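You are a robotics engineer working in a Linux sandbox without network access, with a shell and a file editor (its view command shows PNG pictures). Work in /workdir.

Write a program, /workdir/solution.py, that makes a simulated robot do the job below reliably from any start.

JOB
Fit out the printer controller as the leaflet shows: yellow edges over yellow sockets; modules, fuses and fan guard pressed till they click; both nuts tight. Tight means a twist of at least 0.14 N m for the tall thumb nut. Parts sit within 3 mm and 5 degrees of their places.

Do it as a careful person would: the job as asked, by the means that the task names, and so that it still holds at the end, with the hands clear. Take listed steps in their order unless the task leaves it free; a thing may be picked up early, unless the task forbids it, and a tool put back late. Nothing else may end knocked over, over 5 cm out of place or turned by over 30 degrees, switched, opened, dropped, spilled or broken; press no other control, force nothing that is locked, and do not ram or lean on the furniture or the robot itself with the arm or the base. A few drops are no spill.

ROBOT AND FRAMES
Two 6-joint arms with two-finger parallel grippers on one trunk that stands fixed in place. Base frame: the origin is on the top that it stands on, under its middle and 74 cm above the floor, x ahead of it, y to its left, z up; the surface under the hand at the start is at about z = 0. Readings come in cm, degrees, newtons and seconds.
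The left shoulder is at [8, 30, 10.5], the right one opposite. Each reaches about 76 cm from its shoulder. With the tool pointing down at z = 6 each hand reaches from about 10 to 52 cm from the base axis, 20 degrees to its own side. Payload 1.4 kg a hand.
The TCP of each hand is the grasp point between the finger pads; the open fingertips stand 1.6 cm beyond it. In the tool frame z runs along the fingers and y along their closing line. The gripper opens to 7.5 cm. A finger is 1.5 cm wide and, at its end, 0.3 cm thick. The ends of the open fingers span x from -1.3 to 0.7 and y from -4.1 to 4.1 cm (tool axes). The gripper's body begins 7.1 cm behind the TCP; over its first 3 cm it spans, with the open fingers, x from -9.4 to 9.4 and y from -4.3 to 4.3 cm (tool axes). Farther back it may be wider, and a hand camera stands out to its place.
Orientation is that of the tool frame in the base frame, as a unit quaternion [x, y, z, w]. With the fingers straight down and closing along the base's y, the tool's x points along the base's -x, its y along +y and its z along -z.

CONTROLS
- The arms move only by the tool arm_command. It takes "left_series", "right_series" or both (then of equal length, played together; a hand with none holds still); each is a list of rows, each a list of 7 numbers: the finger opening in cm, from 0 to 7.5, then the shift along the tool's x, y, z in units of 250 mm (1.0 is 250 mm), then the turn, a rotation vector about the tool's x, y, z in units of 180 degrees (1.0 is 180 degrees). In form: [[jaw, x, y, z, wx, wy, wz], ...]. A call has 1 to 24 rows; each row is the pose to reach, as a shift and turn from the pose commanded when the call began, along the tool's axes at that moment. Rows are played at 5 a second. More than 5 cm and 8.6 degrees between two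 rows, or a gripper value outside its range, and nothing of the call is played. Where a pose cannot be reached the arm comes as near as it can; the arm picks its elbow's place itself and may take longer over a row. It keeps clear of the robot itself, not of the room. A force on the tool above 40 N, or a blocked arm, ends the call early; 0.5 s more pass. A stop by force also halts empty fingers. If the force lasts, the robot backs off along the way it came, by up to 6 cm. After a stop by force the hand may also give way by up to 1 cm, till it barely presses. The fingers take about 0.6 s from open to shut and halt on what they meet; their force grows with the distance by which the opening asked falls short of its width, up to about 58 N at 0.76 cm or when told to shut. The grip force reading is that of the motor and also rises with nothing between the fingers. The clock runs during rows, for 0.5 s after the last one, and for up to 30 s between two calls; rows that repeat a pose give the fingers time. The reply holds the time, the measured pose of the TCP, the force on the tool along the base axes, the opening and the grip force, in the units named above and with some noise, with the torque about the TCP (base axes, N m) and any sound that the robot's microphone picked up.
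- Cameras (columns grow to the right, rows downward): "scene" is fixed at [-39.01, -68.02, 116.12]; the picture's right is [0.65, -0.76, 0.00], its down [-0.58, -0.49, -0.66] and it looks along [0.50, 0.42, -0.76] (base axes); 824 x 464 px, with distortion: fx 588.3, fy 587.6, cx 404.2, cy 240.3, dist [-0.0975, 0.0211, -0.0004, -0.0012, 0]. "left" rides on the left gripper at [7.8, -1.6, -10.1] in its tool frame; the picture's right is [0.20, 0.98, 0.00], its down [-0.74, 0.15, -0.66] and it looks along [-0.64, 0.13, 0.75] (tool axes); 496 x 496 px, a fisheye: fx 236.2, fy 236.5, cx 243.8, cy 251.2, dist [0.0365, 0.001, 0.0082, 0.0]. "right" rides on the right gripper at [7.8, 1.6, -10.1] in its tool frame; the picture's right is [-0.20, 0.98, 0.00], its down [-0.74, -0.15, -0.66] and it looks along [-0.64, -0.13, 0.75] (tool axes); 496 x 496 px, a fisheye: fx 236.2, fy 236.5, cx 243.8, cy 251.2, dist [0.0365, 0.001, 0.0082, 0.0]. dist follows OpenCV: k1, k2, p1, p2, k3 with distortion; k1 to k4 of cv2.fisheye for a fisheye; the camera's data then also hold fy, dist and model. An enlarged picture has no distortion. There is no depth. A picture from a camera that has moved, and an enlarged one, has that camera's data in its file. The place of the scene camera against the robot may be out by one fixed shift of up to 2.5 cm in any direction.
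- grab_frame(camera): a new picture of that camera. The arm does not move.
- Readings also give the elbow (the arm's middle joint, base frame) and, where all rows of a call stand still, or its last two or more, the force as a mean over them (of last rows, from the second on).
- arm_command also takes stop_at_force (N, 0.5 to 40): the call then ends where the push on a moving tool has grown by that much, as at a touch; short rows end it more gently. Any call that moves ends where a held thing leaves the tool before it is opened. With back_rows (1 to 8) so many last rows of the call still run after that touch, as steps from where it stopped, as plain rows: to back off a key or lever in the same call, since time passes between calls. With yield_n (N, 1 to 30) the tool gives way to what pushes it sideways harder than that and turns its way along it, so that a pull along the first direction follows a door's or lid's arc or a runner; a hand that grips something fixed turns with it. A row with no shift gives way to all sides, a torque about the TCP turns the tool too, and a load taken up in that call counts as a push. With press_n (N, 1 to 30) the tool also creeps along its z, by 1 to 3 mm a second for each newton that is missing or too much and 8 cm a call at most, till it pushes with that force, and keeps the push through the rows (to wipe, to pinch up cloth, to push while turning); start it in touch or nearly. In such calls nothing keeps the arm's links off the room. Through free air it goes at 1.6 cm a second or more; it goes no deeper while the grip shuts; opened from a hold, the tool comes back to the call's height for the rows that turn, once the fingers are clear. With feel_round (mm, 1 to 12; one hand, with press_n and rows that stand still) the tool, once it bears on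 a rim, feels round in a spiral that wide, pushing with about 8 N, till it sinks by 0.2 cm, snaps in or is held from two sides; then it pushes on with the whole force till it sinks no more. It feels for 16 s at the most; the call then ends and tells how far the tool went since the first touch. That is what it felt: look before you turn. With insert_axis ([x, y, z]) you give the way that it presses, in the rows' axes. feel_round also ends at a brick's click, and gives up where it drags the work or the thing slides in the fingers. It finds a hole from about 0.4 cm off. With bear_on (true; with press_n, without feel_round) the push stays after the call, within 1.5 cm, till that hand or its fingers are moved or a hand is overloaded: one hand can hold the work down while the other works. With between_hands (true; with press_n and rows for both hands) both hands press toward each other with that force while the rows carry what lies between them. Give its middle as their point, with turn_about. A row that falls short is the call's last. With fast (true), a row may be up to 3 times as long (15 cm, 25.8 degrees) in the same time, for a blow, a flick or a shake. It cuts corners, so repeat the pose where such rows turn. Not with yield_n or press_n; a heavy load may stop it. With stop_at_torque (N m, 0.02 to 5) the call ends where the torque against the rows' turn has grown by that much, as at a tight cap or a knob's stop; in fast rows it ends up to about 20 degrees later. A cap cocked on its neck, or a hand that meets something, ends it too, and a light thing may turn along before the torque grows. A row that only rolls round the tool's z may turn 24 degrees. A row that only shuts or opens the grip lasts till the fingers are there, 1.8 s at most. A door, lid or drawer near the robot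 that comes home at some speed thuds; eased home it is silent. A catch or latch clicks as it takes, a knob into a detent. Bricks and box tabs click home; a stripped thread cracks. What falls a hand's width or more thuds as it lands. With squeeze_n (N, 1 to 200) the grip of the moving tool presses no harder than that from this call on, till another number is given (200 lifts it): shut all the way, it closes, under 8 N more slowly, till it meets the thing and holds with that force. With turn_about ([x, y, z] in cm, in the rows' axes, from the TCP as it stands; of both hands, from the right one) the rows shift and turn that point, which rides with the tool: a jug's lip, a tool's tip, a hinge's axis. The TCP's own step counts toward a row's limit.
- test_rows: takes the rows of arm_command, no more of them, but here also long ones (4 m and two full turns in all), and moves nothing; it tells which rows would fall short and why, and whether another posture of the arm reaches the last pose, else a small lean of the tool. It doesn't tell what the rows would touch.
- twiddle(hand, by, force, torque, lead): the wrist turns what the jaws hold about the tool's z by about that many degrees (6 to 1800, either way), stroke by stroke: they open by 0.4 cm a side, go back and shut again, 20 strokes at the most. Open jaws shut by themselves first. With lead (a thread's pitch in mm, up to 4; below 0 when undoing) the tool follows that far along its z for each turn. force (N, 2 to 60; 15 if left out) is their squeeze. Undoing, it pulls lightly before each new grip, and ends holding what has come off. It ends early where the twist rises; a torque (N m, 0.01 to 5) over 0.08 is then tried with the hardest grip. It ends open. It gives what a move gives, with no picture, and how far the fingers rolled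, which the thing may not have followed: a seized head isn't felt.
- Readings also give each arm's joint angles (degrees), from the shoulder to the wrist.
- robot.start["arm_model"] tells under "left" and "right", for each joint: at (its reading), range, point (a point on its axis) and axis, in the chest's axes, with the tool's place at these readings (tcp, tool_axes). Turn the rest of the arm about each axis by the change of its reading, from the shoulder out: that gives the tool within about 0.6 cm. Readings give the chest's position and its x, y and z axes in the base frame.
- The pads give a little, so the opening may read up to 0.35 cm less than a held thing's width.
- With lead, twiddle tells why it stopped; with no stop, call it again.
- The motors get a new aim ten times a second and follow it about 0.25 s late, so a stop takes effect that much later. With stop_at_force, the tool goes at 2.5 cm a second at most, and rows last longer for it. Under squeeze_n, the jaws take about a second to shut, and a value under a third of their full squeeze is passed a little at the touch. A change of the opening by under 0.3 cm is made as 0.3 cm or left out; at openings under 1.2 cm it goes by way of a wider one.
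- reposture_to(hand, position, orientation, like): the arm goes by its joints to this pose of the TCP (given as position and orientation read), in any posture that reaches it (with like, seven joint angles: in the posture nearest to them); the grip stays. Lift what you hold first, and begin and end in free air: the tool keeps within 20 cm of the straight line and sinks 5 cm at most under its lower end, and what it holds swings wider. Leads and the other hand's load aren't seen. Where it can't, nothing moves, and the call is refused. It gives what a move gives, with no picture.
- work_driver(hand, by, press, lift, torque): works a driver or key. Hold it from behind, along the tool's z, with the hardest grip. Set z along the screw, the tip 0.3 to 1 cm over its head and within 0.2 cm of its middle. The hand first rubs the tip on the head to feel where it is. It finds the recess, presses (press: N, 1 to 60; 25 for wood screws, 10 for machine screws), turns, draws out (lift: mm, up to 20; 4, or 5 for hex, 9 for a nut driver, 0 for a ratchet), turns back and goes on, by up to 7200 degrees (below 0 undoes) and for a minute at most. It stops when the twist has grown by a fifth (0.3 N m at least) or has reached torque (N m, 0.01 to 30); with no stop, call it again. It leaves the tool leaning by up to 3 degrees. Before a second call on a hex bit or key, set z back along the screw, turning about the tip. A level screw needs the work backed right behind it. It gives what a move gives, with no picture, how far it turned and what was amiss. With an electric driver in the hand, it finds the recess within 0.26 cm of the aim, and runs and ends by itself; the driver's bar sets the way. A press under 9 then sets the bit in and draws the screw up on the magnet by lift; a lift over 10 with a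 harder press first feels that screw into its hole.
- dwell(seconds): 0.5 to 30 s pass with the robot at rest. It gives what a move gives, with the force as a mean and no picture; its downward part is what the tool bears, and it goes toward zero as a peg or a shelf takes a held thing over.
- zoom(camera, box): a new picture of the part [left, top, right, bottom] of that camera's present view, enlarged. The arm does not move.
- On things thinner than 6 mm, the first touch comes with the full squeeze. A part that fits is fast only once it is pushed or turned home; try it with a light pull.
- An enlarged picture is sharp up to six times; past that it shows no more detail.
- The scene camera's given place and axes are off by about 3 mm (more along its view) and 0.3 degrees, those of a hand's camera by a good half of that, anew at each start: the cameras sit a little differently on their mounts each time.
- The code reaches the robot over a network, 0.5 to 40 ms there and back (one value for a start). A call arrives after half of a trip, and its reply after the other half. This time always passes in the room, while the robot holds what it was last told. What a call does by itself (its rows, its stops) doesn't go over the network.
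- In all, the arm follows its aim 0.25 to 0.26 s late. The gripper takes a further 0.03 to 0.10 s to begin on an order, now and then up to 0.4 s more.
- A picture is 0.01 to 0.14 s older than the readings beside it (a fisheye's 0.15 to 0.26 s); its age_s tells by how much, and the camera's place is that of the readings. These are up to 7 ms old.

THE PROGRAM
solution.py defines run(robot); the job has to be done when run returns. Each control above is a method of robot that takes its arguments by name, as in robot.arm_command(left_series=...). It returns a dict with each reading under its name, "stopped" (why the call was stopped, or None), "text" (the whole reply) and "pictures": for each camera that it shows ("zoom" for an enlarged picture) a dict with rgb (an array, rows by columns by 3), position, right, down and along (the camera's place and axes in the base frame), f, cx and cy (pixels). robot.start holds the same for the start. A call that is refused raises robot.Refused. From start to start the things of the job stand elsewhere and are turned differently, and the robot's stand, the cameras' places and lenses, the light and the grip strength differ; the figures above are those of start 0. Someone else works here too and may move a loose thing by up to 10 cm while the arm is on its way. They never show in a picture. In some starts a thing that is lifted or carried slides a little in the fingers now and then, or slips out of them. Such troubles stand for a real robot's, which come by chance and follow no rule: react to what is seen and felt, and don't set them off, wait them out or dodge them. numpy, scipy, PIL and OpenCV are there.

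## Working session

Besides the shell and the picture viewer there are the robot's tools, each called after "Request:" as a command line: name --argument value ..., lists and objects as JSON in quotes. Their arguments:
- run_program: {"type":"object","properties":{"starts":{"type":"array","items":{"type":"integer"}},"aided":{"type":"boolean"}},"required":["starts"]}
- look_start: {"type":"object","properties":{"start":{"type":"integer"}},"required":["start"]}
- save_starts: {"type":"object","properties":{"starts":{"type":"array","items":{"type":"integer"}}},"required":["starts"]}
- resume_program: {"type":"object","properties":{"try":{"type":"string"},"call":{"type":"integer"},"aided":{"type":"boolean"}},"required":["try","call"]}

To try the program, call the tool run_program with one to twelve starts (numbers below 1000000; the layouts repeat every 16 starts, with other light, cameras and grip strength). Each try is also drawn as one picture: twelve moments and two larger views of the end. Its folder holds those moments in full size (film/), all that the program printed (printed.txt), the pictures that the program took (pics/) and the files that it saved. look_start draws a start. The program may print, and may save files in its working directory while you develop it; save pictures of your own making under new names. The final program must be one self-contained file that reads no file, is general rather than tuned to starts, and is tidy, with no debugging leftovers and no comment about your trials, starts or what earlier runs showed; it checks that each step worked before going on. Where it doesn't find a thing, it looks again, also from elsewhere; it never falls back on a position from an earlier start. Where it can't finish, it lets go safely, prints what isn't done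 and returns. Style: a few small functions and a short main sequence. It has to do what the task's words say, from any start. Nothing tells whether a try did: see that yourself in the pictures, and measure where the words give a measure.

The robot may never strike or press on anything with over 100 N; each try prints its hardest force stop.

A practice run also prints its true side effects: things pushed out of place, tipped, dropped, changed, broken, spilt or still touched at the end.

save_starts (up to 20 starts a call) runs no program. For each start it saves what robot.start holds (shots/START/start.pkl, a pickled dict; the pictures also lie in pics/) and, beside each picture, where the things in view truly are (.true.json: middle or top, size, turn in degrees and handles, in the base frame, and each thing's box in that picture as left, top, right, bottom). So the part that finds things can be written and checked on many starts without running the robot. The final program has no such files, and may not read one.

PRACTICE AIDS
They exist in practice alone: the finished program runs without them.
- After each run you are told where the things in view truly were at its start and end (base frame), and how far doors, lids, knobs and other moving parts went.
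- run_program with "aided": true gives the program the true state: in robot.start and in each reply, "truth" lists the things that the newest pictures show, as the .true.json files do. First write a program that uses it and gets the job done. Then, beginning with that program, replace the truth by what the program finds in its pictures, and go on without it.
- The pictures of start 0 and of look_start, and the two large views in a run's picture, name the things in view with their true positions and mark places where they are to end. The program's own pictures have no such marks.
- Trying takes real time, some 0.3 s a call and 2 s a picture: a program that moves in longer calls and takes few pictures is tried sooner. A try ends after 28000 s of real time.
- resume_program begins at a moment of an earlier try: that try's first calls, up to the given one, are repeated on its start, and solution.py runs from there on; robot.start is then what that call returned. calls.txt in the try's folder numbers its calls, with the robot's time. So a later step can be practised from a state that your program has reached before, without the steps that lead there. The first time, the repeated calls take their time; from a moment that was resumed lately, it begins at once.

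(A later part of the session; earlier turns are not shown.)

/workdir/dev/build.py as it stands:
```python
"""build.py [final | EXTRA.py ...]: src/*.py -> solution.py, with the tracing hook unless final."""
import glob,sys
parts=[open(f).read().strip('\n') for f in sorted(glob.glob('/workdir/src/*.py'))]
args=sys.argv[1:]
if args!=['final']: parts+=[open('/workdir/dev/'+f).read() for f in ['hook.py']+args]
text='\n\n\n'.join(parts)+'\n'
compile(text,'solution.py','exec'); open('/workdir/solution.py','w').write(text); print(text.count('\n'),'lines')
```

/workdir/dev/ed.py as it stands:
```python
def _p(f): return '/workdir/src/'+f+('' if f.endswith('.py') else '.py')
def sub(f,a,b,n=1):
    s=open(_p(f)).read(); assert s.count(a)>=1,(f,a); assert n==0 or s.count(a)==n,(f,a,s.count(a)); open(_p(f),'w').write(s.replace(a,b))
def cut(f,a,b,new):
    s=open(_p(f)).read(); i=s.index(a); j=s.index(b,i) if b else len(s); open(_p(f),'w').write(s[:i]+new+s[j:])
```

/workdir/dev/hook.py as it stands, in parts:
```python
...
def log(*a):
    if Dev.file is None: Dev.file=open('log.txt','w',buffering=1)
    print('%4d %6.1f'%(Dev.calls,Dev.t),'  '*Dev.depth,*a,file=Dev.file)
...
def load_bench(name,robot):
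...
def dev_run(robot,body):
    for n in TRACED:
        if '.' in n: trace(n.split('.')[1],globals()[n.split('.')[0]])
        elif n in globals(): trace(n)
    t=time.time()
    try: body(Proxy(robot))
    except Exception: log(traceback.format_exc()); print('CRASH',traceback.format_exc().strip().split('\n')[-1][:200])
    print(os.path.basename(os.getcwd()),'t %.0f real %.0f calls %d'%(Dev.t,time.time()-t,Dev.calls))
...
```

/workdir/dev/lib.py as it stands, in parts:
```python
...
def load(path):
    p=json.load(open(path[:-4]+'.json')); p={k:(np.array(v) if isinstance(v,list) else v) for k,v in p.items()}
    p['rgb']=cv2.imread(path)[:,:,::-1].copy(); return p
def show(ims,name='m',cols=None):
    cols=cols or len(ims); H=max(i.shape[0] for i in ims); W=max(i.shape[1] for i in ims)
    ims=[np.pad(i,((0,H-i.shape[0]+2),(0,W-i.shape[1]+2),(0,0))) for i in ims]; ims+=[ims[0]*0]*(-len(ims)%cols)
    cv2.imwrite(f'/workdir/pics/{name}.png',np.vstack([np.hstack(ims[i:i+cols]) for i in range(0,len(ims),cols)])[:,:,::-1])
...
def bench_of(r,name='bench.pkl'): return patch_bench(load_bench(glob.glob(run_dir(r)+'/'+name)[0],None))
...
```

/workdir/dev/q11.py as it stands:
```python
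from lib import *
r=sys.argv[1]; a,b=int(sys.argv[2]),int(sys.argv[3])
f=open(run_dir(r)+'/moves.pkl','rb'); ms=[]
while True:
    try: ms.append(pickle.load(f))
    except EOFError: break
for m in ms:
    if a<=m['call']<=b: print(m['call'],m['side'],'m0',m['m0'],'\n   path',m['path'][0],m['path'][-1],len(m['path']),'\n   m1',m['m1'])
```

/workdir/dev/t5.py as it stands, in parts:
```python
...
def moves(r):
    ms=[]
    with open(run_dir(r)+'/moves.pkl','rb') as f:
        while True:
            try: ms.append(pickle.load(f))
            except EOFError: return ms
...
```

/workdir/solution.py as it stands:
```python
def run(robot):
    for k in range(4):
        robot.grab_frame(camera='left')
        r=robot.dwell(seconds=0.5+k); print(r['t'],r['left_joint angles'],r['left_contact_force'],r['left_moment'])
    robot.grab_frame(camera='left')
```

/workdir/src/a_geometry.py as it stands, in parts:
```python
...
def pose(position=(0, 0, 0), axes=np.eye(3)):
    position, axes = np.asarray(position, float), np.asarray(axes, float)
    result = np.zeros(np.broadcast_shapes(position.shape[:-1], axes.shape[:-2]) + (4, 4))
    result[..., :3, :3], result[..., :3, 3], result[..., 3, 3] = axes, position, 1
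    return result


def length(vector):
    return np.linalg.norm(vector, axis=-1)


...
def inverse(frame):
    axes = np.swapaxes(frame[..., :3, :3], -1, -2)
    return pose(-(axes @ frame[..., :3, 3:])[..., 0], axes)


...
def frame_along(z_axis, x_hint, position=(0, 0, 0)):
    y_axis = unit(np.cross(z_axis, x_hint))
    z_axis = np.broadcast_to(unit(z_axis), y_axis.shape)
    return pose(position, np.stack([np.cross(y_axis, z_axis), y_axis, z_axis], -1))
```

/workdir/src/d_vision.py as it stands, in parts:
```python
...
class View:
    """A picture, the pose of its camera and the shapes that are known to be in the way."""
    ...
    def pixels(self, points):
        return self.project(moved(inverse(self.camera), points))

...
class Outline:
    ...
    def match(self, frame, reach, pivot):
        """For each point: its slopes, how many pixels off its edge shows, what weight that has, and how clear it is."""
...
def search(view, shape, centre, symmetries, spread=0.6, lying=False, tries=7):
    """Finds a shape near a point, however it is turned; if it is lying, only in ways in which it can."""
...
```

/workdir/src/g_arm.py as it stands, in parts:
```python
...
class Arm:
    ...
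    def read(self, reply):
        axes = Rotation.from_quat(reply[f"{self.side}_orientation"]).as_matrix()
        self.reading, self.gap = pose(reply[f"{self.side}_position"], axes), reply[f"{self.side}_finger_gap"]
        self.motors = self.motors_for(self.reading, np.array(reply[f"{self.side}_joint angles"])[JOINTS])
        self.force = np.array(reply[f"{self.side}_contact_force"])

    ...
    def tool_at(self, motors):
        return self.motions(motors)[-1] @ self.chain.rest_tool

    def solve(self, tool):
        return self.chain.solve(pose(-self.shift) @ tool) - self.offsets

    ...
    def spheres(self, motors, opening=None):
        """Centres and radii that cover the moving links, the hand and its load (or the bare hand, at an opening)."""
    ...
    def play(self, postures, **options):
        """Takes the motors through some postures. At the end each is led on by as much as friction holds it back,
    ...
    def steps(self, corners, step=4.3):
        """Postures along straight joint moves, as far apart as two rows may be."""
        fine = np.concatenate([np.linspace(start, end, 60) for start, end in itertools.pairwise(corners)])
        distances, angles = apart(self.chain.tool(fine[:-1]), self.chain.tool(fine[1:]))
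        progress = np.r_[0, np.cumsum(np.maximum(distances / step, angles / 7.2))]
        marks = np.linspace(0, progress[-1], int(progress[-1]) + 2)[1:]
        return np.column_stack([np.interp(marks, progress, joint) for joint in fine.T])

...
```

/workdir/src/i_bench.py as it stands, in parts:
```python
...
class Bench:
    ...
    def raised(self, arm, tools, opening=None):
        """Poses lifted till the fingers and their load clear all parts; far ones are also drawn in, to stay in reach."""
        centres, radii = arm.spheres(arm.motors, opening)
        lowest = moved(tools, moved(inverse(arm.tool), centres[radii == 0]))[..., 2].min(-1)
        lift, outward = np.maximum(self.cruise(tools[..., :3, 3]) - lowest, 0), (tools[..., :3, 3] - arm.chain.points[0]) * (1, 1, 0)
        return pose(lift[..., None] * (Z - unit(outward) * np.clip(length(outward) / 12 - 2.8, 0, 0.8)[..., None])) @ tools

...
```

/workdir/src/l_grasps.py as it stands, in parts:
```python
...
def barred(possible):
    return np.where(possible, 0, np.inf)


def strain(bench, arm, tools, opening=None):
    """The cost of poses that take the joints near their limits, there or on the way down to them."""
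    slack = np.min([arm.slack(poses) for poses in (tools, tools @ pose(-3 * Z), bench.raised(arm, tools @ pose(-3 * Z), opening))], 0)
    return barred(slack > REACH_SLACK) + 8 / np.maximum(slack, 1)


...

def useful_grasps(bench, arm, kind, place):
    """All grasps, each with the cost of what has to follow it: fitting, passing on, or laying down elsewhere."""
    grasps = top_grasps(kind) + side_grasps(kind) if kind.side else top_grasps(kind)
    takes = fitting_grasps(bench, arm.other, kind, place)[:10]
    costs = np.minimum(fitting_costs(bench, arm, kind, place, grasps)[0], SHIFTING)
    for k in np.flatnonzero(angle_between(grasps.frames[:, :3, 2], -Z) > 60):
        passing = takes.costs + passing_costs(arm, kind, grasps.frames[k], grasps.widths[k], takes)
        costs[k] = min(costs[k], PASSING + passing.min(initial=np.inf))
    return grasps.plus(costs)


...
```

Request:
resume_program --try "028_start90" --call 70

```text
start 90: the program ran to its end; ended at 174 s after 9 calls; force stops 1, the hardest at 40 N; side effects: none; picture: runs/032_start90/film.png
truly, at the start (base frame, cm): controller lid middle [44.0, -18.0, 3.1], turned -90.0 degrees; cooling fan middle [10.9, -13.3, 0.5], turned -64.0 degrees; axis driver middle [36.3, 25.0, 0.7], turned -169.0 degrees; axis driver middle [20.1, 19.8, 0.7], turned 21.0 degrees; axis driver middle [29.6, 50.3, 0.7], turned -121.0 degrees; feed driver middle [47.7, 12.5, 0.7], turned -93.0 degrees; heater relay middle [43.0, 19.9, 1.0], turned 20.0 degrees; heater relay middle [48.4, 25.8, 0.8], turned -72.0 degrees; radio module middle [19.6, 41.1, 0.8], turned -8.0 degrees; red fuse middle [59.8, 26.7, 0.2], turned -27.0 degrees; green fuse middle [56.3, 39.9, 0.2], turned 76.0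 degrees; fan guard middle [26.5, -17.0, 0.4], turned 14.0 degrees; tall thumb nut middle [26.8, -25.9, 1.0], turned -112.0 degrees; tall thumb nut middle [21.4, -10.1, 1.0], turned 16.0 degrees; parts pad middle [34.0, 37.0, 0.3], turned -90.0 degrees; fuse holder middle [46.0, 37.0, 0.6], turned -90.0 degrees
truly, at the end (base frame, cm): controller lid middle [44.0, -18.0, 3.1], turned -90.0 degrees; axis driver middle [36.3, 25.0, 0.7], turned -169.0 degrees; axis driver middle [20.1, 19.8, 0.7], turned 21.0 degrees; axis driver middle [29.6, 50.3, 0.7], turned -121.0 degrees; feed driver middle [47.7, 12.5, 0.7], turned -93.0 degrees; heater relay middle [43.0, 19.9, 1.0], turned 20.0 degrees; heater relay middle [48.4, 25.8, 0.8], turned -72.0 degrees; radio module middle [19.6, 41.1, 0.8], turned -8.0 degrees; red fuse middle [59.8, 26.7, 0.2], turned -27.0 degrees; green fuse middle [56.3, 39.9, 0.2], turned 76.0 degrees; fan guard middle [26.5, -17.0, 0.4], turned 14.0 degrees; tall thumb nut middle [21.4, -10.1, 1.0], turned 16.0 degrees; fuse holder middle [46.0, 37.0, 0.6], turned -90.0 degrees; parts pad middle [34.0, 37.0, 0.3], turned -90.0 degrees; leaflet middle [61.7, 1.7, 13.3], turned -91.0 degrees; filament carton middle [63.0, 70.0, 10.3], turned -87.0 degrees
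164.4 [-26.2, -0.7, 0.0, 123.2, 18.9, 51.1, 112.6] [2.6, 2.0, 0.7] [0.02, 0.02, 0.03]
166.5 [-26.2, -0.7, 0.0, 123.5, 18.9, 51.1, 112.6] [2.0, 1.0, -0.2] [0.01, 0.04, 0.0]
169.6 [-26.3, -0.7, 0.0, 123.6, 18.9, 51.1, 112.6] [1.4, 0.9, 0.6] [0.02, 0.06, 0.0]
173.7 [-26.3, -0.7, 0.0, 123.6, 18.9, 51.1, 112.6] [1.3, 0.9, 0.1] [0.0, 0.05, -0.01]
```

```bash
cd /workdir/dev; python - <<'EOF'
from lib import *
fs=sorted(glob.glob('/workdir/runs/032_start90/pics/*left.png'))[-6:]; print([f[-12:] for f in fs])
show([cv2.resize(load(f)['rgb'][100:350,180:430],(250,250)) for f in fs])
EOF
```

```text
['093_left.png', '095_left.png', '097_left.png', '099_left.png', '102_left.png']
```

View /workdir/pics/m.png

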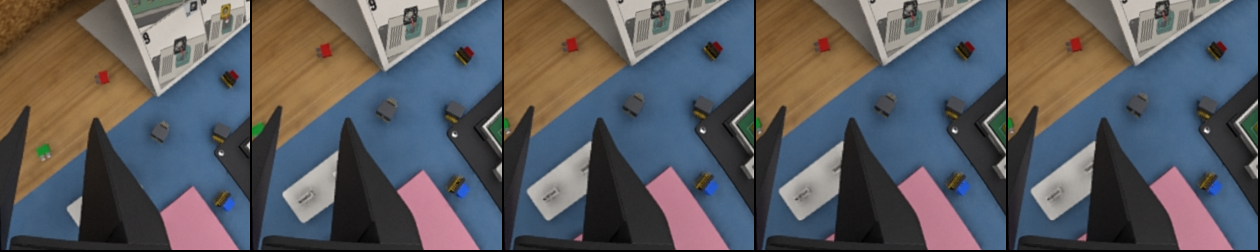

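```bash
cd /workdir; cat > dev/r_x.py <<'EOF'
def _x(robot):
    bench=load_bench('/workdir/runs/028_start90/bench8_58.pkl',robot); L=bench.arms[0]
    for a in bench.arms: a.read(robot.start)
    L.opening=3.68; L.lead=np.zeros(6)
    f=open('/workdir/runs/028_start90/moves.pkl','rb')
    while True:
        m=pickle.load(f)
        if m['call']==66: break
    path=m['path']; L.lead=m['l0']
    slow=[]
    for a,b in itertools.pairwise([m['m0'],*path]): slow+=list(np.linspace(a,b,int(abs(a-b)[:3].max()/5)+2)[1:])
    L.play(slow); print(len(path),len(slow),L.motors,L.force)
    for k in range(3):
        robot.grab_frame(camera='left'); r=robot.dwell(seconds=0.5); print(r['t'],r['left_joint angles'],r['left_contact_force'])
def run(robot): dev_run(robot,_x)
EOF
python dev/build.py r_x.py
```

```text
2364 lines
```

Request:
resume_program --try "028_start90" --call 64

```text
start 90: the program ran to its end; ended at 160 s after 8 calls; force stops 0; side effects: none; picture: runs/033_start90/film.png
truly, at the start (base frame, cm): controller lid middle [44.0, -18.0, 3.1], turned -90.0 degrees; cooling fan middle [10.9, -13.3, 0.5], turned -64.0 degrees; axis driver middle [36.3, 25.0, 0.7], turned -169.0 degrees; axis driver middle [20.1, 19.8, 0.7], turned 21.0 degrees; axis driver middle [29.6, 50.3, 0.7], turned -121.0 degrees; feed driver middle [47.7, 12.5, 0.7], turned -93.0 degrees; heater relay middle [43.0, 19.9, 1.0], turned 20.0 degrees; heater relay middle [48.4, 25.8, 0.8], turned -72.0 degrees; radio module middle [19.6, 41.1, 0.8], turned -8.0 degrees; red fuse middle [59.8, 26.7, 0.2], turned -27.0 degrees; green fuse middle [56.3, 39.9, 0.2], turned 76.0 degrees; fan guard middle [26.5, -17.0, 0.4], turned 14.0 degrees; tall thumb nut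 middle [26.8, -25.9, 1.0], turned -112.0 degrees; tall thumb nut middle [21.4, -10.1, 1.0], turned 16.0 degrees; parts pad middle [34.0, 37.0, 0.3], turned -90.0 degrees; fuse holder middle [46.0, 37.0, 0.6], turned -90.0 degrees
truly, at the end (base frame, cm): controller lid middle [44.0, -18.0, 3.1], turned -90.0 degrees; axis driver middle [36.3, 25.0, 0.7], turned -169.0 degrees; axis driver middle [20.1, 19.8, 0.7], turned 21.0 degrees; axis driver middle [29.6, 50.3, 0.7], turned -121.0 degrees; feed driver middle [47.7, 12.5, 0.7], turned -93.0 degrees; heater relay middle [43.0, 19.9, 1.0], turned 20.0 degrees; heater relay middle [48.4, 25.8, 0.8], turned -72.0 degrees; radio module middle [19.6, 41.1, 0.8], turned -8.0 degrees; red fuse middle [59.8, 26.7, 0.2], turned -27.0 degrees; green fuse middle [56.3, 39.9, 0.2], turned 76.0 degrees; fan guard middle [26.5, -17.0, 0.4], turned 14.0 degrees; tall thumb nut middle [21.4, -10.1, 1.0], turned 16.0 degrees; fuse holder middle [46.0, 37.0, 0.6], turned -90.0 degrees; leaflet middle [61.7, 1.7, 13.3], turned -91.0 degrees; parts pad middle [34.0, 37.0, 0.3], turned -90.0 degrees; filament carton middle [63.0, 70.0, 10.3], turned -87.0 degrees
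31 35 [-13.19  70.14  24.61  74.6   54.82  85.83] [-4.5 -1.3 -1.4]
157.7 [-13.2, 69.8, 0.0, 26.4, 74.1, 54.9, 85.9] [-21.3, -6.4, -5.1]
158.8 [-13.2, 69.8, 0.0, 26.4, 74.1, 54.9, 85.9] [-21.6, -6.2, -6.0]
159.9 [-13.2, 69.8, 0.0, 26.4, 74.1, 54.9, 85.9] [-20.7, -6.6, -5.3]
033_start90 t 160 real 15 calls 8
```

```bash
cd /workdir/dev; python - <<'EOF'
from lib import *
fs=sorted(glob.glob('/workdir/runs/033_start90/pics/*left.png'))[-3:]+['/workdir/runs/029_start90/pics/090_left.png']; print([f[-12:] for f in fs])
show([cv2.resize(load(f)['rgb'][100:350,130:380],(250,250)) for f in fs])
EOF
```

```text
['087_left.png', '089_left.png', '091_left.png', '090_left.png']
```

View /workdir/pics/m.png

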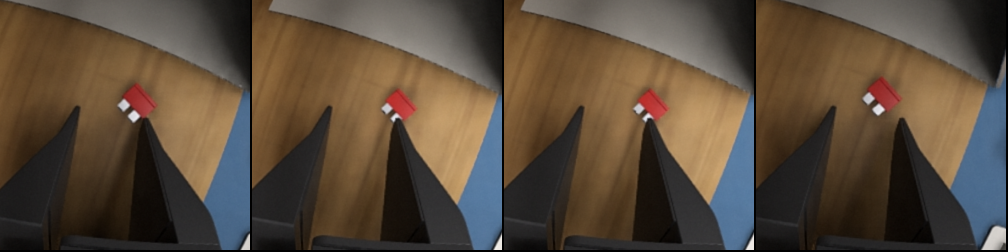

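```bash
cd /workdir/dev; ls ../runs/033_start90/film; python - <<'EOF'
from lib import *
a=load('/workdir/runs/033_start90/pics/091_left.png')['rgb']; 
f=sorted(glob.glob('/workdir/runs/033_start90/film/*'))
print(f[-3:]); b=cv2.imread(f[-1])[...,::-1]; print(b.shape)
show([a,cv2.resize(b,(int(b.shape[1]*496/b.shape[0]),496))])
EOF
```

```text
00_0s.png
01_15s.png
02_32s.png
03_41s.png
04_59s.png
05_72s.png
06_89s.png
07_105s.png
08_117s.png
09_126s.png
10_141s.png
11_160s.png
['/workdir/runs/033_start90/film/09_126s.png', '/workdir/runs/033_start90/film/10_141s.png', '/workdir/runs/033_start90/film/11_160s.png']
(400, 640, 3)
```

View /workdir/pics/m.png

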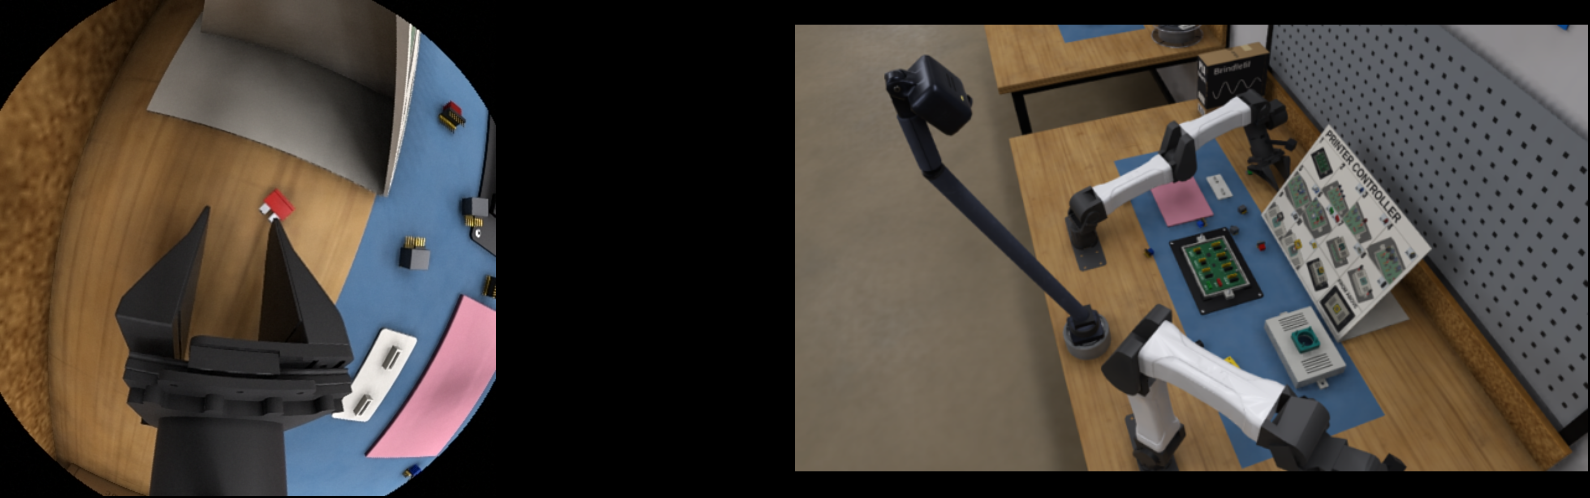

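```bash
cd /workdir/dev; python - <<'EOF'
from lib import *
from scipy.optimize import least_squares
b=bench_of('028_start90','bench8_*.pkl'); L=b.arms[0]
def go(file,P,U):
    p=load(file); cam=frame_along(p['along'],p['right'],p['position']); motors=L.chain.solve(cam@inverse(L.stated_mount))
    def res(d):
        v=View(p,1.,L.tool_at(motors+d)@L.mount); return np.r_[(v.pixels(np.array(P))-np.array(U)).ravel(),d*.3]
    r=least_squares(res,np.zeros(6)); print(motors,'->',r.x,np.abs(r.fun[:-6]).max(), p.get('age_s'))
    c,rad=L.spheres(motors+r.x,3.7); k=(c[:,2]-rad).argsort()[:1]; print('lowest',c[k],rad[k],'tcp',L.tool_at(motors+r.x)[:3,3], 'big',(c[:,2]-rad)[rad>0].min())
go('/workdir/runs/033_start90/pics/091_left.png',[[59.8,26.7,.2],[48.4,25.8,.8],[43,19.9,1],[47.7,12.5,.7],[36.3,25,.7],[19.6,41.1,.8]],[(277,206),(414,256),(475,210),(452,115),(493,286),(412,471)])
go('/workdir/runs/029_start90/pics/090_left.png',[[59.8,26.7,.2],[48.4,25.8,.8],[43,19.9,1],[47.7,12.5,.7],[36.3,25,.7]],np.array([(1106-859,189),(1246-859,243),(1304-859,198),(1284-859,104),(1320-859,272)])*496/480)
EOF
```

```text
[-13.17  69.61  26.72  74.16  54.9   85.86] -> [ -1.25 -11.96  29.7  -15.6    0.5    8.71] 38.38284068403402 0.193
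lowest [[57.97 29.14 -0.6 ]] [0.] tcp [59.85 30.22  1.08] big 1.0767419459196153
[-13.31  68.24  28.17  75.61  55.72  86.14] -> [ 0.11 -0.71  7.38 -0.83 -0.13  0.01] 3.181875108129617 0.201
lowest [[57.92 28.37  0.13]] [0.] tcp [59.96 29.16  1.79] big 1.8705935278151107
```

```bash
cd /workdir/dev; cat > q12.py <<'EOF'
from lib import *
import re
rows=[]
for run in sorted(glob.glob('/workdir/runs/02[678]_*')):
    if not os.path.exists(run+'/moves.pkl'): continue
    f=open(run+'/moves.pkl','rb'); ms={}
    while True:
        try: m=pickle.load(f); ms[m['call']]=m
        except EOFError: break
    L=open(run+'/log.txt').read().split('\n')
    for i,l in enumerate(L):
        g=re.match(r'\s*(\d+)\s+\S+\s+close_in (left|right) [a-z ]+\[(\S+) (\S+) (\S+)',l)
        if g and float(g[5])<3:
            h=re.search(r'~ track [a-z ]+<\[(\S+) (\S+) (\S+).*share (\S+)',L[i+1]); c=int(g[1])
            if h and c in ms and float(h[4])>.3:
                d=np.array([float(h[k])-float(g[k+2]) for k in (1,2,3)]); p=ms[c]['path']
                rows.append((ms[c]['m1'][2],d[2],length(d[:2]),abs(np.diff(p[-5:,2])).max() if len(p)>1 else 0,run[-11:],c,ms[c]['m1'].round(0)))
rows.sort(key=lambda r:r[0]); print(len(rows))
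for r in rows[:24]: print('%.0f dz %.1f dxy %.1f rate %.0f'%r[:4],*r[4:])
a=np.array([r[:3] for r in rows])
for lo,hi in ((45,60),(60,80),(80,110),(110,170)): s=a[(a[:,0]>lo)&(a[:,0]<hi)]; print(lo,hi,len(s),s[:,1].mean().round(2),s[:,1].std().round(2),s[:,1].max())
EOF
python q12.py
```

```text
351
20 dz 0.1 dxy 0.1 rate 18 026_start54 497 [-40.  72.  20.  76.  59. 110.]
23 dz 2.3 dxy 1.3 rate 7 027_start78 956 [-35.  60.  23.  77.  86. -20.]
25 dz 0.4 dxy 0.1 rate 13 027_start73 258 [ 55.  64.  25.  71.  76. -35.]
28 dz 2.5 dxy 1.6 rate 18 028_start90 66 [-13.  68.  28.  76.  56.  86.]
32 dz -0.0 dxy 0.1 rate 14 027_start73 504 [ -5.  59.  32.  80. 100.  61.]
32 dz -0.0 dxy 0.2 rate 12 28_start111 82 [  4.  64.  32.  76.  66. 112.]
32 dz -0.1 dxy 0.2 rate 11 027_start77 160 [ 4. 59. 32. 76. 90. -6.]
33 dz 0.1 dxy 0.4 rate 12 028_start95 84 [  4.  64.  33.  75.  66. 111.]
33 dz 0.0 dxy 0.5 rate 12 027_start78 878 [ 9. 61. 33. 83. 76. 93.]
34 dz 0.2 dxy 0.3 rate 11 026_start58 119 [ 79.  58.  34.  74. 105.  57.]
34 dz 0.2 dxy 0.3 rate 12 026_start60 378 [ 44.  59.  34.  60.  87. -10.]
35 dz 0.5 dxy 0.5 rate 12 026_start58 665 [-14.  65.  35.  74.  54.  92.]
36 dz -0.2 dxy 0.2 rate 10 026_start60 258 [ 30.  57.  36.  77.  67. -73.]
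36 dz 0.1 dxy 0.3 rate 10 027_start67 305 [ 25.  57.  36.  81.  81. -50.]
36 dz 0.1 dxy 0.2 rate 10 026_start61 51 [ 4. 58. 36. 74. 89. -6.]
36 dz 0.0 dxy 0.2 rate 12 027_start72 52 [ 55.  62.  36.  78. 115. -98.]
38 dz 0.2 dxy 0.3 rate 12 028_start94 104 [11. 58. 38. 82. 81. 98.]
41 dz 0.3 dxy 0.4 rate 9 28_start111 62 [ 70.  57.  41.  68.  47. -69.]
42 dz -0.3 dxy 0.3 rate 4 027_start67 602 [-11.  50.  42.  80.  97.  32.]
43 dz -0.0 dxy 0.2 rate 9 027_start79 615 [ 19.  56.  43.  59. 105.  33.]
43 dz -0.1 dxy 0.5 rate 12 027_start74 729 [-12.  61.  43.  69.  53.  94.]
44 dz 0.2 dxy 0.2 rate 8 026_start34 477 [ 41.  55.  44.  76. 100. -95.]
44 dz 0.1 dxy 0.3 rate 10 026_start58 773 [-12.  60.  44.  64.  55. 100.]
45 dz -0.1 dxy 0.3 rate 9 026_start63 758 [ 20.  55.  45.  57. 104.  33.]
45 60 31 0.05 0.32 0.88
60 80 51 0.03 0.2 0.53
80 110 120 -0.03 0.19 0.45000000000000007
110 170 125 -0.0 0.18 0.55
```

```bash
cd /workdir/dev; ./lg 027_start78 950 975 3 170 | head -50; python q11.py 027_start78 950 968
```

```text
950 r 7 j1.20 g1.22 f0 p [33.2 -25.04 6.58] F [0 0 -2]
951 ~ track shape <[34.00 -20.28 .02 z(.00 -.01 1.00)] .49>
951 ~ fit shape <[34.00 -20.28 .02 z(-.00 -.01 1.00)] .49>
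952 ~ track shape <[34.25 -20.09 .08 z(.00 .00 1.00)] .55>
952 ~ fit shape <[34.24 -20.09 .08 z(.00 .00 1.00)] .55>
952 ~ fit2 red fuse <[32.94 -25.88 1.48 z(.03 -.01 1.00)] .54>
952 ~ track red fuse <[32.93 -26.02 1.51 z(.03 .06 1.00)] .62>
952 ~ track red fuse <[33.28 -26.17 1.30 z(-.05 .00 1.00)] .63>
952 ~ fit2 red fuse <[32.94 -25.88 1.48 z(.03 -.01 1.00)] .55>
952 ~ fit2 red fuse <[32.96 -25.90 1.47 z(.02 -.01 1.00)] .54>
952 miss [-.03 -0. -.04] [.3 1.7 .2] v2 held [.18 .06 4.90 z(-.01 -.00 -1.00)]
952 DONE 8
952 STEP 9
952 inspect right lid [48.75 -60. .6]
953 r 13 j1.20 g1.22 f0 p [42.28 -50.69 18.06] F [-2 1 -2]
955 ~ search lid <[48.12 -59.05 .28 z(-.00 .01 1.00)] .88>
955 = identify (lid, [48.15 -59.07 .19 z(-.00 .01 1.00)])
956 r 21 j6.20 g6.19 f0 p [48.87 -60.92 8.72] F [-3 3 -2]
956 take_hold right lid [48.15 -59.07 .19 z(-.00 .01 1.00)] 4.80
957 ~ track lid <[49.00 -60.04 2.47 z(-.08 .06 .99)] .49>
958 r 6 j6.20 g6.19 f0 p [47.24 -60. 8.34] F [0 0 0]
959 ~ track lid <[48.49 -59.41 .56 z(-.01 .01 1.00)] .79>
960 r 6 j6.20 g6.19 f0 p [49.25 -60.9 7.09] F [-7 5 -3]
961 ~ track lid <[48.81 -59.40 .82 z(-.00 .01 1.00)] .78>
961 SETBACK the arm cant make a move
962 r 2 j6.20 g6.19 f0 p [49.25 -60.89 7.08] F [-7 4 -3]
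962 SETBACK the arm cant make a move
962 take_stock
962 inspect right lid [48.14 -59.04 .77]
963 r 19 j6.20 g6.19 f0 p [44.48 -54.82 20.43] F [4 -3 2]
965 ~ search lid <[47.86 -59.14 .45 z(.00 .01 1.00)] .86>
965 = identify (lid, [47.87 -59.27 .22 z(.00 .01 1.00)])
966 r 16 j6.20 g6.19 f0 p [41.12 -55.25 12.92] F [-1 0 1]
967 r 15 j6.20 g6.19 f0 p [46.25 -56.96 7.83] F [0 -1 1]
967 take_hold right lid [47.87 -59.27 .22 z(.00 .01 1.00)] 4.80
968 ~ track lid <[48.16 -58.99 .36 z(-.00 .01 1.00)] .87>
969 r 7 j6.20 g6.19 f0 p [48.42 -58.52 7.5] F [-3 2 1]
970 ~ track lid <[50.12 -60.27 .36 z(-.00 .01 1.00)] .83>
970 SETBACK the arm cant make a move
971 r 2 j6.20 g6.19 f0 p [48.43 -58.53 7.5] F [-3 1 1]
972 r 7 j6.20 g6.19 f0 p [50.23 -58.38 10.53] F [-6 2 -2]
972 SETBACK the arm cant make a move
972 take_stock
972 inspect right lid [47.87 -59.23 .79]
973 r 8 j6.20 g6.19 f0 p [40.87 -57.02 20.14] F [1 0 2]
975 ~ search lid <[50.61 -60.01 .30 z(-.01 .01 1.00)] .86>
975 = identify (lid, [50.66 -60.00 .22 z(-.01 .01 1.00)])
950 right m0 [ 18.26   4.33 120.04  53.28  88.55 -71.87] 
   path [ 18.19   3.33 117.52  56.8   88.55 -71.95] [ 18.12   2.53 114.83  60.29  88.55 -72.02] 2 
   m1 [ 17.99   2.86 114.93  59.87  88.29 -71.82]
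953 right m0 [ 17.89   2.68 115.1   59.83  88.25 -71.93] 
   path [ 16.29   1.69 109.42  65.21  89.38 -73.85] [ -15.8     3.87  100.85   46.12  112.1  -112.12] 8 
   m1 [ -15.84    4.06  101.42   46.32  111.85 -111.23]
956 right m0 [ -15.94    4.01  101.52   46.27  111.84 -111.31] 
   path [ -17.24    7.32   96.87   48.46  110.13 -105.24] [-35.55  57.63  27.01  80.15  85.95 -19.41] 16 
   m1 [-35.46  59.65  23.43  76.62  86.01 -19.56]
958 right m0 [-35.44  59.43  23.82  76.4   85.98 -19.56] 
   path [-36.23  57.23  29.02  73.63  84.27 -19.32] [-36.23  57.23  29.02  73.63  84.27 -19.32] 1 
   m1 [-36.14  57.49  27.95  78.25  84.61 -19.45]
960 right m0 [-36.14  57.51  27.88  78.29  84.62 -19.55] 
   path [-35.51  63.85  17.48  83.26  85.93 -19.17] [-35.51  63.85  17.48  83.26  85.93 -19.17] 1 
   m1 [-35.33  61.6   23.35  75.72  85.72 -19.09]
963 right m0 [-35.32  61.49  23.6   75.59  85.72 -19.08] 
   path [-35.36  51.67  35.84  73.14  85.85 -17.81] [-36.48  28.82  52.98  77.2   94.87  69.87] 14 
   m1 [-36.17  34.01  42.57  84.31  94.9   69.42]
967 right m0 [-36.19  34.16  42.25  84.42  94.96  69.56] 
   path [-35.77  34.74  42.37  84.28  95.26  62.96] [-25.45  51.34  43.02  80.43 102.54 -99.39] 26 
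   m1 [-24.82  47.42  51.2   79.85 101.49 -98.88]
```

```bash
cd /workdir/dev; python - <<'EOF'
from lib import *
from scipy.optimize import least_squares
b=bench_of('028_start90','bench8_*.pkl'); L=b.arms[0]
def go(file,P,U):
    p=load(file); cam=frame_along(p['along'],p['right'],p['position']); motors=L.chain.solve(cam@inverse(L.stated_mount))
    def res(d):
        v=View(p,1.,L.tool_at(motors+d)@L.mount); return np.r_[(v.pixels(np.array(P))-np.array(U)).ravel(),d*.3]
    r=least_squares(res,np.zeros(6)); print(motors,'->',r.x,np.abs(r.fun[:-6]).max(), p.get('age_s'),np.abs(res(np.zeros(6))).max())
    c,rad=L.spheres(motors+r.x,3.7); k=(c[:,2]-rad).argsort()[:1]; print('lowest',c[k],rad[k],'tcp',L.tool_at(motors+r.x)[:3,3], 'big',(c[:,2]-rad)[rad>0].min())
go('/workdir/runs/033_start90/pics/091_left.png',[[59.8,26.7,.2],[48.4,25.8,.8],[43,19.9,1],[47.7,12.5,.7],[36.3,25,.7]],[(277,206),(414,256),(475,210),(452,115),(493,286)])
EOF
```

```text
[-13.17  69.61  26.72  74.16  54.9   85.86] -> [ 0.23 -2.66  7.76 -2.8  -0.01 -0.13] 2.855416822215716 0.193 15.000856931457577
lowest [[59.57 28.38  1.06]] [0.] tcp [61.45 29.13  2.9 ] big 2.6223342332384623
```

```bash
cd /workdir/dev; python - <<'EOF'
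from ed import *
sub('g_arm','''        progress = np.r_[0, np.cumsum(np.maximum(distances / step, angles / 7.2))]''','''        angles = np.maximum(angles, abs(np.diff(fine[:, :4], axis=0)).max(1))
        progress = np.r_[0, np.cumsum(np.maximum(distances / step, angles / 7.2))]''')
sub('l_grasps','''    """The cost of poses that take the joints near their limits, there or on the way down to them."""
    slack = np.min([arm.slack(poses) for poses in (tools, tools @ pose(-3 * Z), bench.raised(arm, tools @ pose(-3 * Z), opening))], 0)
    return barred(slack > REACH_SLACK) + 8 / np.maximum(slack, 1)''','''    """The cost of poses that take the joints near their limits or stretch the arm, there or on the way down to them."""
    poses = np.stack([tools, tools @ pose(-3 * Z), bench.raised(arm, tools @ pose(-3 * Z), opening)])
    slack, elbow = arm.slack(poses).min(0), np.nan_to_num(arm.solve(poses)[..., 2]).min(0)
    return barred(slack > REACH_SLACK) + 8 / np.maximum(slack, 1) + 0.8 * np.maximum(33 - elbow, 0)''')
EOF
./lg 028_start80 54 262 1 150 | head -70
```

```text
54 STEP 8
54 inspect left red fuse [31.5 13.25 .6]
58 = identify (red fuse, [32.22 12.42 .18
69 hand_over left (-1.00, -5.60, 1.53)
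69 lay_down left
74 inspect left red fuse [40.75 37.02 .6]
77 = identify (red fuse, [41.88 37.64 .15
87 hand_over left (-1.00, -5.60, 1.53)
110 miss [-.02 -.18 2.1] [-1.1 -.8 1.3] v2
115 SETBACK a part is out of sight
120 miss [-.04 .01 2.18] [.5 1.8 .2] v2
125 miss [.03 -.14 .75] [.6 1.7 0.] v2
129 miss [-.01 -.06 .92] [.3 -.7 0.] v2
132 miss [.05 .02 .53] [-.1 -2.1 .2] v2
133 r 6 press_n 15, feel_round 2 j.00 g.41 f58 p [27.23 -3.76 5.71] F [1 2 8] the right tool went since the first touch [.0, -.03, .0]
138 miss [-.12 -0. .55] [-.2 -2.6 -.1] v2
141 miss [-0. -.06 1.5] [-.3 -2.3 -.5] v2
146 miss [.1 .09 .81] [.6 .9 .5] v2
151 miss [-.1 -.21 1.03] [-.5 -.6 .3] v2
156 miss [.01 .1 .84] [.2 .4 -.4] v2
159 SETBACK a part is out of sight
165 miss [.1 -.34 1.86] [1.1 -.1 -.9] v2
170 miss [-.08 -.16 .75] [.3 3.2 -.9] v2
175 miss [.16 -.08 .82] [-.3 -2.7 1.6] v2
180 miss [-.02 .1 .89] [-0. .5 .3] v2
183 SETBACK a part is out of sight
184 lay_down right
190 inspect right red fuse [16.01 -9.82 .6]
193 = identify (red fuse, [15.79 -9.89 .99
203 hand_over right (-1.00, -5.60, 1.53)
221 miss [.04 0. 1.9] [-3.7 2. -.4] v2
226 miss [.11 -.06 -.01] [-2.5 7.7 -1.7] v2
231 SETBACK a part is out of sight
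238 miss [-.32 .03 2.91] [3.2 -3.2 1.7] v2
243 miss [.04 -.07 -.39] [-1.1 7. -.5] v2
248 miss [-.35 .15 2.15] [1.8 -6.9 .6] v2
253 miss [.24 -.12 -.55] [-1.9 6.5 -.7] v2
257 miss [-.33 -.05 -.52] [-.1 18.5 -.1] v2
257 SETBACK the arm cant make a move
```

```bash
cd /workdir; cat src/n_fitting.py
```

```text
# ---------------------------------------------------------------- fitting a part

TIGHT, STROKE = 0.21, 190  # the twist that a nut is given (N m); the degrees of a full stroke at it


class Fitting:
    """One arm fits its load to a goal on the board, and the other watches from the side. Poses that are sighted are
    in the fitting arm's own reckoning."""

    def __init__(self, bench, arm, goal):
        self.bench, self.arm, self.kind, self.watching = bench, arm, arm.load, False
        self.place, self.goal, self.part = inverse(bench.board) @ goal, goal, arm.part
        self.allowance = np.zeros(3)  # for the way that the part drifts as it is let down

    @property
    def shift(self):
        return (inverse(self.goal) @ self.part)[:3, 3]

    @property
    def miss(self):
        """How far the part is beside its goal and above it, and by how many degrees it is turned from it."""
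        turned = angle_between(self.part[:3, 2], self.goal[:3, 2]) if self.kind is NUT else apart(self.part, self.goal)[1]
        return length(self.shift[:2]), self.shift[2], turned

    def post_watcher(self):
        bench, arm, watcher = self.bench, self.arm, self.arm.other
        entering = self.goal @ pose(self.kind.entry * Z)
        centre, tool = middle(self.kind, entering), entering @ inverse(arm.held) if arm.load else arm.tool
        tools = bench.viewpoints(watcher, centre, np.add((19, 36), self.kind.shape.radius), 1.0, 8000)
        tools = tools[bench.gaps(watcher, watcher.solve(tools), arm.solids()) > 4.5]
        rays = (tools @ watcher.mount)[:, :3, 3] - centre
        costs = bench.effort(watcher, tools) / 2 + length(rays) / 4 + abs(angle_between(rays, (tool @ arm.mount)[:3, 3] - centre) - 85) / 7
        faces = 1 / self.kind.shape.sizes
        costs -= 8 * abs(unit(rays) @ entering[:3, :3]) @ unit(faces)
        best = np.argsort(costs)[:80]
        obstacles = Shape(placed(tool, arm.hand_solids(arm.gap)) + arm.link_solids(arm.motors) + placed(bench.board, board_shape(bench).solids), 99)
        hidden = np.array([hidden_share(obstacles, centre + ray, self.kind, entering) for ray in rays[best]])
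        with contextlib.suppress(NoWay):
            bench.go_to_best(watcher, tools[best], costs[best] + 20 * hidden)
            self.watching = True

    def goal_view(self, arm, part):
        """A close picture of the goal, and where it shows the board."""
        kind, shape, radius = self.kind, board_shape(self.bench), self.kind.shape.radius + 1.8
        view = arm.close_view((middle(kind, part) + self.goal[:3, 3] + kind.entry * Z) / 2, radius)
        beside = view.behind(kind.shape, part)
        seen = track(beside, shape, [self.bench.board], 0.7, self.place[:3, 3] + 0.6 * Z, radius, (0.5, 0.4))
        return view, weightiest([seen, fit(beside, shape, seen.frame, 0.6, (0.5, 0.4))])

    def goal_views(self, part):
        """Close pictures from both hands, made to agree on the board's pose; and that pose. The lid hides most of the
        board from the hand that holds it, so there they are made to agree on the lid, and place the board together."""
        shape, (view, board) = board_shape(self.bench), self.goal_view(self.arm, part)
        side, board_too = self.goal_view(self.arm.other, part) if self.watching else (None, Sighting(None))
        views = [view, side] if board_too.share > SEEN else [view]
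        if views[1:] and self.kind is LID:
            lid, lid_too = (lid_in(each, part) for each in views)
            side.camera = lid @ inverse(lid_too) @ side.camera
            board = weightiest(fit(side.behind(LID.shape, lid), shape, start, 0.4, (0.4, 1), [view.behind(LID.shape, lid)])
                               for start in (board.frame, lid @ inverse(lid_too) @ board_too.frame))
        elif board.share < SEEN:
            raise Setback("a part's place can't be made out")
        elif views[1:]:
            side.camera = board.frame @ inverse(board_too.frame) @ side.camera
        return [each.behind(shape, board.frame @ pose(-0.03 * Z)) for each in views], board.frame

    def sight(self):
        """Finds the part and its goal in close pictures, and gives those."""
        arm, kind = self.arm, self.kind
        part = arm.part if arm.load else self.part
        views, board = self.goal_views(part)
        guesses = tilted(kind, part, arm.tool[:3, 1], 12, 2)
        seen = midway(kind, guesses, views, arm.tool) if arm.load and arm.gap < THIN else triangulated(kind, guesses, views)
        if seen.share < SEEN * kind.clarity:
            raise Setback("a part is out of sight")
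        part = like(kind, seen.frame, part)
        self.goal, self.part, arm.held = board @ self.place, part, inverse(arm.tool) @ part
        return views

    def check_way_round(self, views):
        if self.kind.ways_round == 1:
            turned = self.part @ turn(Z, 180, self.kind.shape.centre * (0, 1, 0))
            if sum(colour_match(view, self.kind.shape, turned) - colour_match(view, self.kind.shape, self.part) for view in views) > 0.007:
                self.arm.held = inverse(self.arm.tool) @ turned
                raise Setback("its yellow edge is on the wrong side")

    def over(self, height):
        """The tool's pose that has the part over its goal. On its way down a nut keeps off the lid's wall."""
        outward = unit((self.goal - self.bench.board)[:3, 3] * (1, 1, 0)) * (self.kind is NUT and self.miss[1] > self.kind.entry + 0.8)
        return pose(0.5 * outward) @ self.goal @ pose(self.allowance + height * Z) @ inverse(self.arm.held)

    def line_up(self):
        """Brings the part to just over its place."""
        for count in range(10):
            self.check_way_round(self.sight())
            beside, (_, above, turned) = length((self.shift - self.allowance)[:2]), self.miss
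            if turned > 25:
                raise Setback("the part has turned in the fingers")
            if beside < 0.08 + 0.015 * count and above < self.kind.entry + 0.55 and turned < 1.5 + 0.3 * count:
                return
            self.arm.settle(self.over(self.kind.entry + 0.3), 0.07, 3, self.arm.held[:3, 3])
        raise Setback("it can't be brought over its place")

    def press_home(self):
        """Lets the part down into its place and, if it has gone in there, presses it home. Gives whether it is home."""
        arm, clicks, down = self.arm, self.kind.clicks, -self.goal[:3, 2]
        arm.clicked = False
        arm.press(down, 4, 6 if self.kind.entry < 1 else 12)
        self.sight()
        if self.miss[0] > 0.24:
            self.allowance[:2] = np.clip(self.allowance - 0.6 * self.shift, -0.25, 0.25)[:2]
            return False
        if self.miss[1] > self.kind.seating:
            arm.press(down, 15 if clicks else 8, feel_round=2)
        for force in (16, 28):
            if clicks and not arm.clicked:
                arm.press(down, force)
        arm.press(down, 7 if arm.clicked else 1, 8)
        self.sight()
        return self.miss[0] < 0.24 and (arm.clicked if clicks else self.miss[1] < self.kind.seating)

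    def arc(self, tool):
        """Postures that take the hand from a pose clockwise round the nut, as far as the wrist can roll."""
        postures = self.arm.solve(turn(-Z, np.arange(0, STROKE, 5), self.goal[:3, 3]) @ tool)
        return postures[np.minimum.accumulate(self.arm.chain.slack(postures)) > 2]

    def stroke(self, postures):
        """Turns the nut between the fingers, with a light push. Gives whether its twist stops it almost at once."""
        arm, start = self.arm, self.arm.tool
        try:
            arm.play(arm.steps([arm.motors, *postures[1:]]), press_n=3, stop_at_torque=TIGHT)
        except Stopped as stop:
            if "torque" in str(stop):
                return apart(start, arm.tool)[1] < 35
            raise
        arm.press(-Z, 1, 4)
        return False

    def tighten(self):
        """Turns a nut that is on its thread stroke by stroke. Gives whether two strokes running have found it tight."""
        arm, roll, stops = self.arm, self.arm.chain.roll, 0
        tools = self.goal @ pose(0.3 * Z) @ turns(72) @ top_grasps(NUT).frames[0]
        start = tools[np.nanargmin(abs(roll(arm.solve(tools)) + 100))]
        ring, way_back = self.arc(start), self.arc(pose(0.45 * Z) @ start)[::-1]
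        for _ in range(760 // len(ring)):
            arm.grip(NUT.top[1] + 1.3)
            if moved(arm.tool, TIP * Z)[2] > self.goal[2, 3] + NUT.shape.sizes[2] + NUT.entry:
                self.bench.travel(arm, pose(2.5 * Z) @ start)
                arm.settle(pose(1.8 * Z) @ start)
                arm.settle(start, 0.2, 2)
            else:
                arm.play(arm.steps([arm.motors, *way_back[roll(way_back) < roll(arm.motors)], ring[0]]))
            arm.grip(0)
            if abs(arm.gap - NUT.top[1]) > 0.4:
                return False
            stops = stops + 1 if self.stroke(ring) else 0
            if stops == 2:
                return True
        return False

    def screw_down(self):
        """Starts the nut that is held on its thread, and turns it till it is tight and down."""
        bench, arm = self.bench, self.arm
        bench.park(arm.other)
        arm.load = None
        with contextlib.suppress(Setback):
            self.stroke(self.arc(arm.tool))
        for _ in range(4):
            tight, self.part = False, self.goal
            with contextlib.suppress(Setback):
                bench.park(arm.other)
                tight = self.tighten()
            self.release()
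            if tight and self.miss[1] < 0.17:
                return
        raise DeadEnd("a nut doesn't come tight")

    def release(self):
        """Lets go, and makes sure that the part stays."""
        bench, arm, kind = self.bench, self.arm, self.kind
        let_go(arm, 0.25)
        arm.back_off(3)
        bench.note(middle(kind, self.part) - (kind.lying_height - 0.6) * Z, kind)
        left = self.part
        for anew in (kind is NUT, True):
            self.part = left
            with contextlib.suppress(Setback):
                if anew:
                    self.post_watcher()
                self.sight()
                limits = (0.3, 0.3, 9) if kind.clicks else (0.25, kind.seating if kind is NUT else 0.25, 5)
                if (np.array(self.miss) < limits).all() and (arm.clicked or not kind.clicks):
                    return bench.forget(middle(kind, left))
        raise Setback("it hasn't stayed in its place")

    def carry_out(self):
        bench, arm, kind = self.bench, self.arm, self.kind
        bench.make_room(arm, self.goal @ inverse(arm.held))
        bench.travel(arm, self.over(kind.entry + 1.8))
        self.post_watcher()
        for _ in range(4):
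            self.line_up()
            if self.press_home():
                return self.screw_down() if kind is NUT else self.release()
            arm.slide(pose((kind.entry + 1.0 - self.miss[1]) * Z) @ arm.tool)
        raise Setback("it doesn't go in")


def lid_in(view, guess):
    """The lid's pose in a picture. It is fitted from several starts, as one slot can be taken for the next."""
    rough = track(view, LID.shape, [guess], 0.8, leeway=(0.3, 5)).frame
    shifts = [step * way for step in (-0.5, 0.5) for way in (rough[:3, 1], unit(middle(LID, rough) - view.eye))]
    return weightiest(fit(view, LID.shape, start, 0.2, (0.5, 5)) for start in (guess, rough, *pose(np.array(shifts)) @ rough)).frame


def slid(kind, frame, eye, point, normal):
    """A pose slid along the line of sight till the part's middle lies in a plane."""
    ray = unit(middle(kind, frame) - eye)
    return pose(ray * ((point - middle(kind, frame)) @ normal) * (ray @ normal) / ((ray @ normal) ** 2 + 1e-3)) @ frame


def triangulated(kind, guesses, views):
    """A part's sighting in all views together. It is fitted from the first guess, and from what each view shows, at the
    distance that the other shows."""
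    sightings = [fit(views[0], kind.shape, guesses[0], 0.12, (0.2, 3), views[1:])]
    if sightings[0].share < SURE or views[1:]:
        shown = [(track(view, kind.shape, guesses, 0.8, leeway=(0.3, 5)).frame, view.eye) for view in views]
        for (frame, eye), (other_frame, other_eye) in zip(shown, shown[::-1]):
            ray, crossing = unit(middle(kind, frame) - eye), unit(middle(kind, other_frame) - other_eye)
            start = slid(kind, frame, eye, middle(kind, other_frame), unit(ray - crossing * (ray @ crossing)))
            sightings.append(fit(views[0], kind.shape, start, 0.1, (0.3, 3), views[1:]))
    return weightiest(sightings)


def midway(kind, guesses, views, tool):
    """The like for a thin part. The hand that holds it sees little but its edge, so it is kept midway between the fingers."""
    starts = [slid(kind, track(view, kind.shape, guesses, 0.8, leeway=(0.3, 5)).frame, view.eye, tool[:3, 3], tool[:3, 1]) for view in views[1:]]
    leeway = np.where(np.arange(3) == kind.shape.sizes.argmin(), [[0.002], [3]], [[0.2], [0.1]])
    kept = weightiest(fit(views[0], kind.shape, tool @ squared(kind, inverse(tool) @ start), 0.12, leeway, views[1:]) for start in (guesses[0], *starts))
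    free = fit(views[0], kind.shape, kept.frame, 0.05, (0.2, 3), views[1:])
    return weightiest([kept, free]) if apart(free.frame, kept.frame)[0] < 0.11 else kept
```

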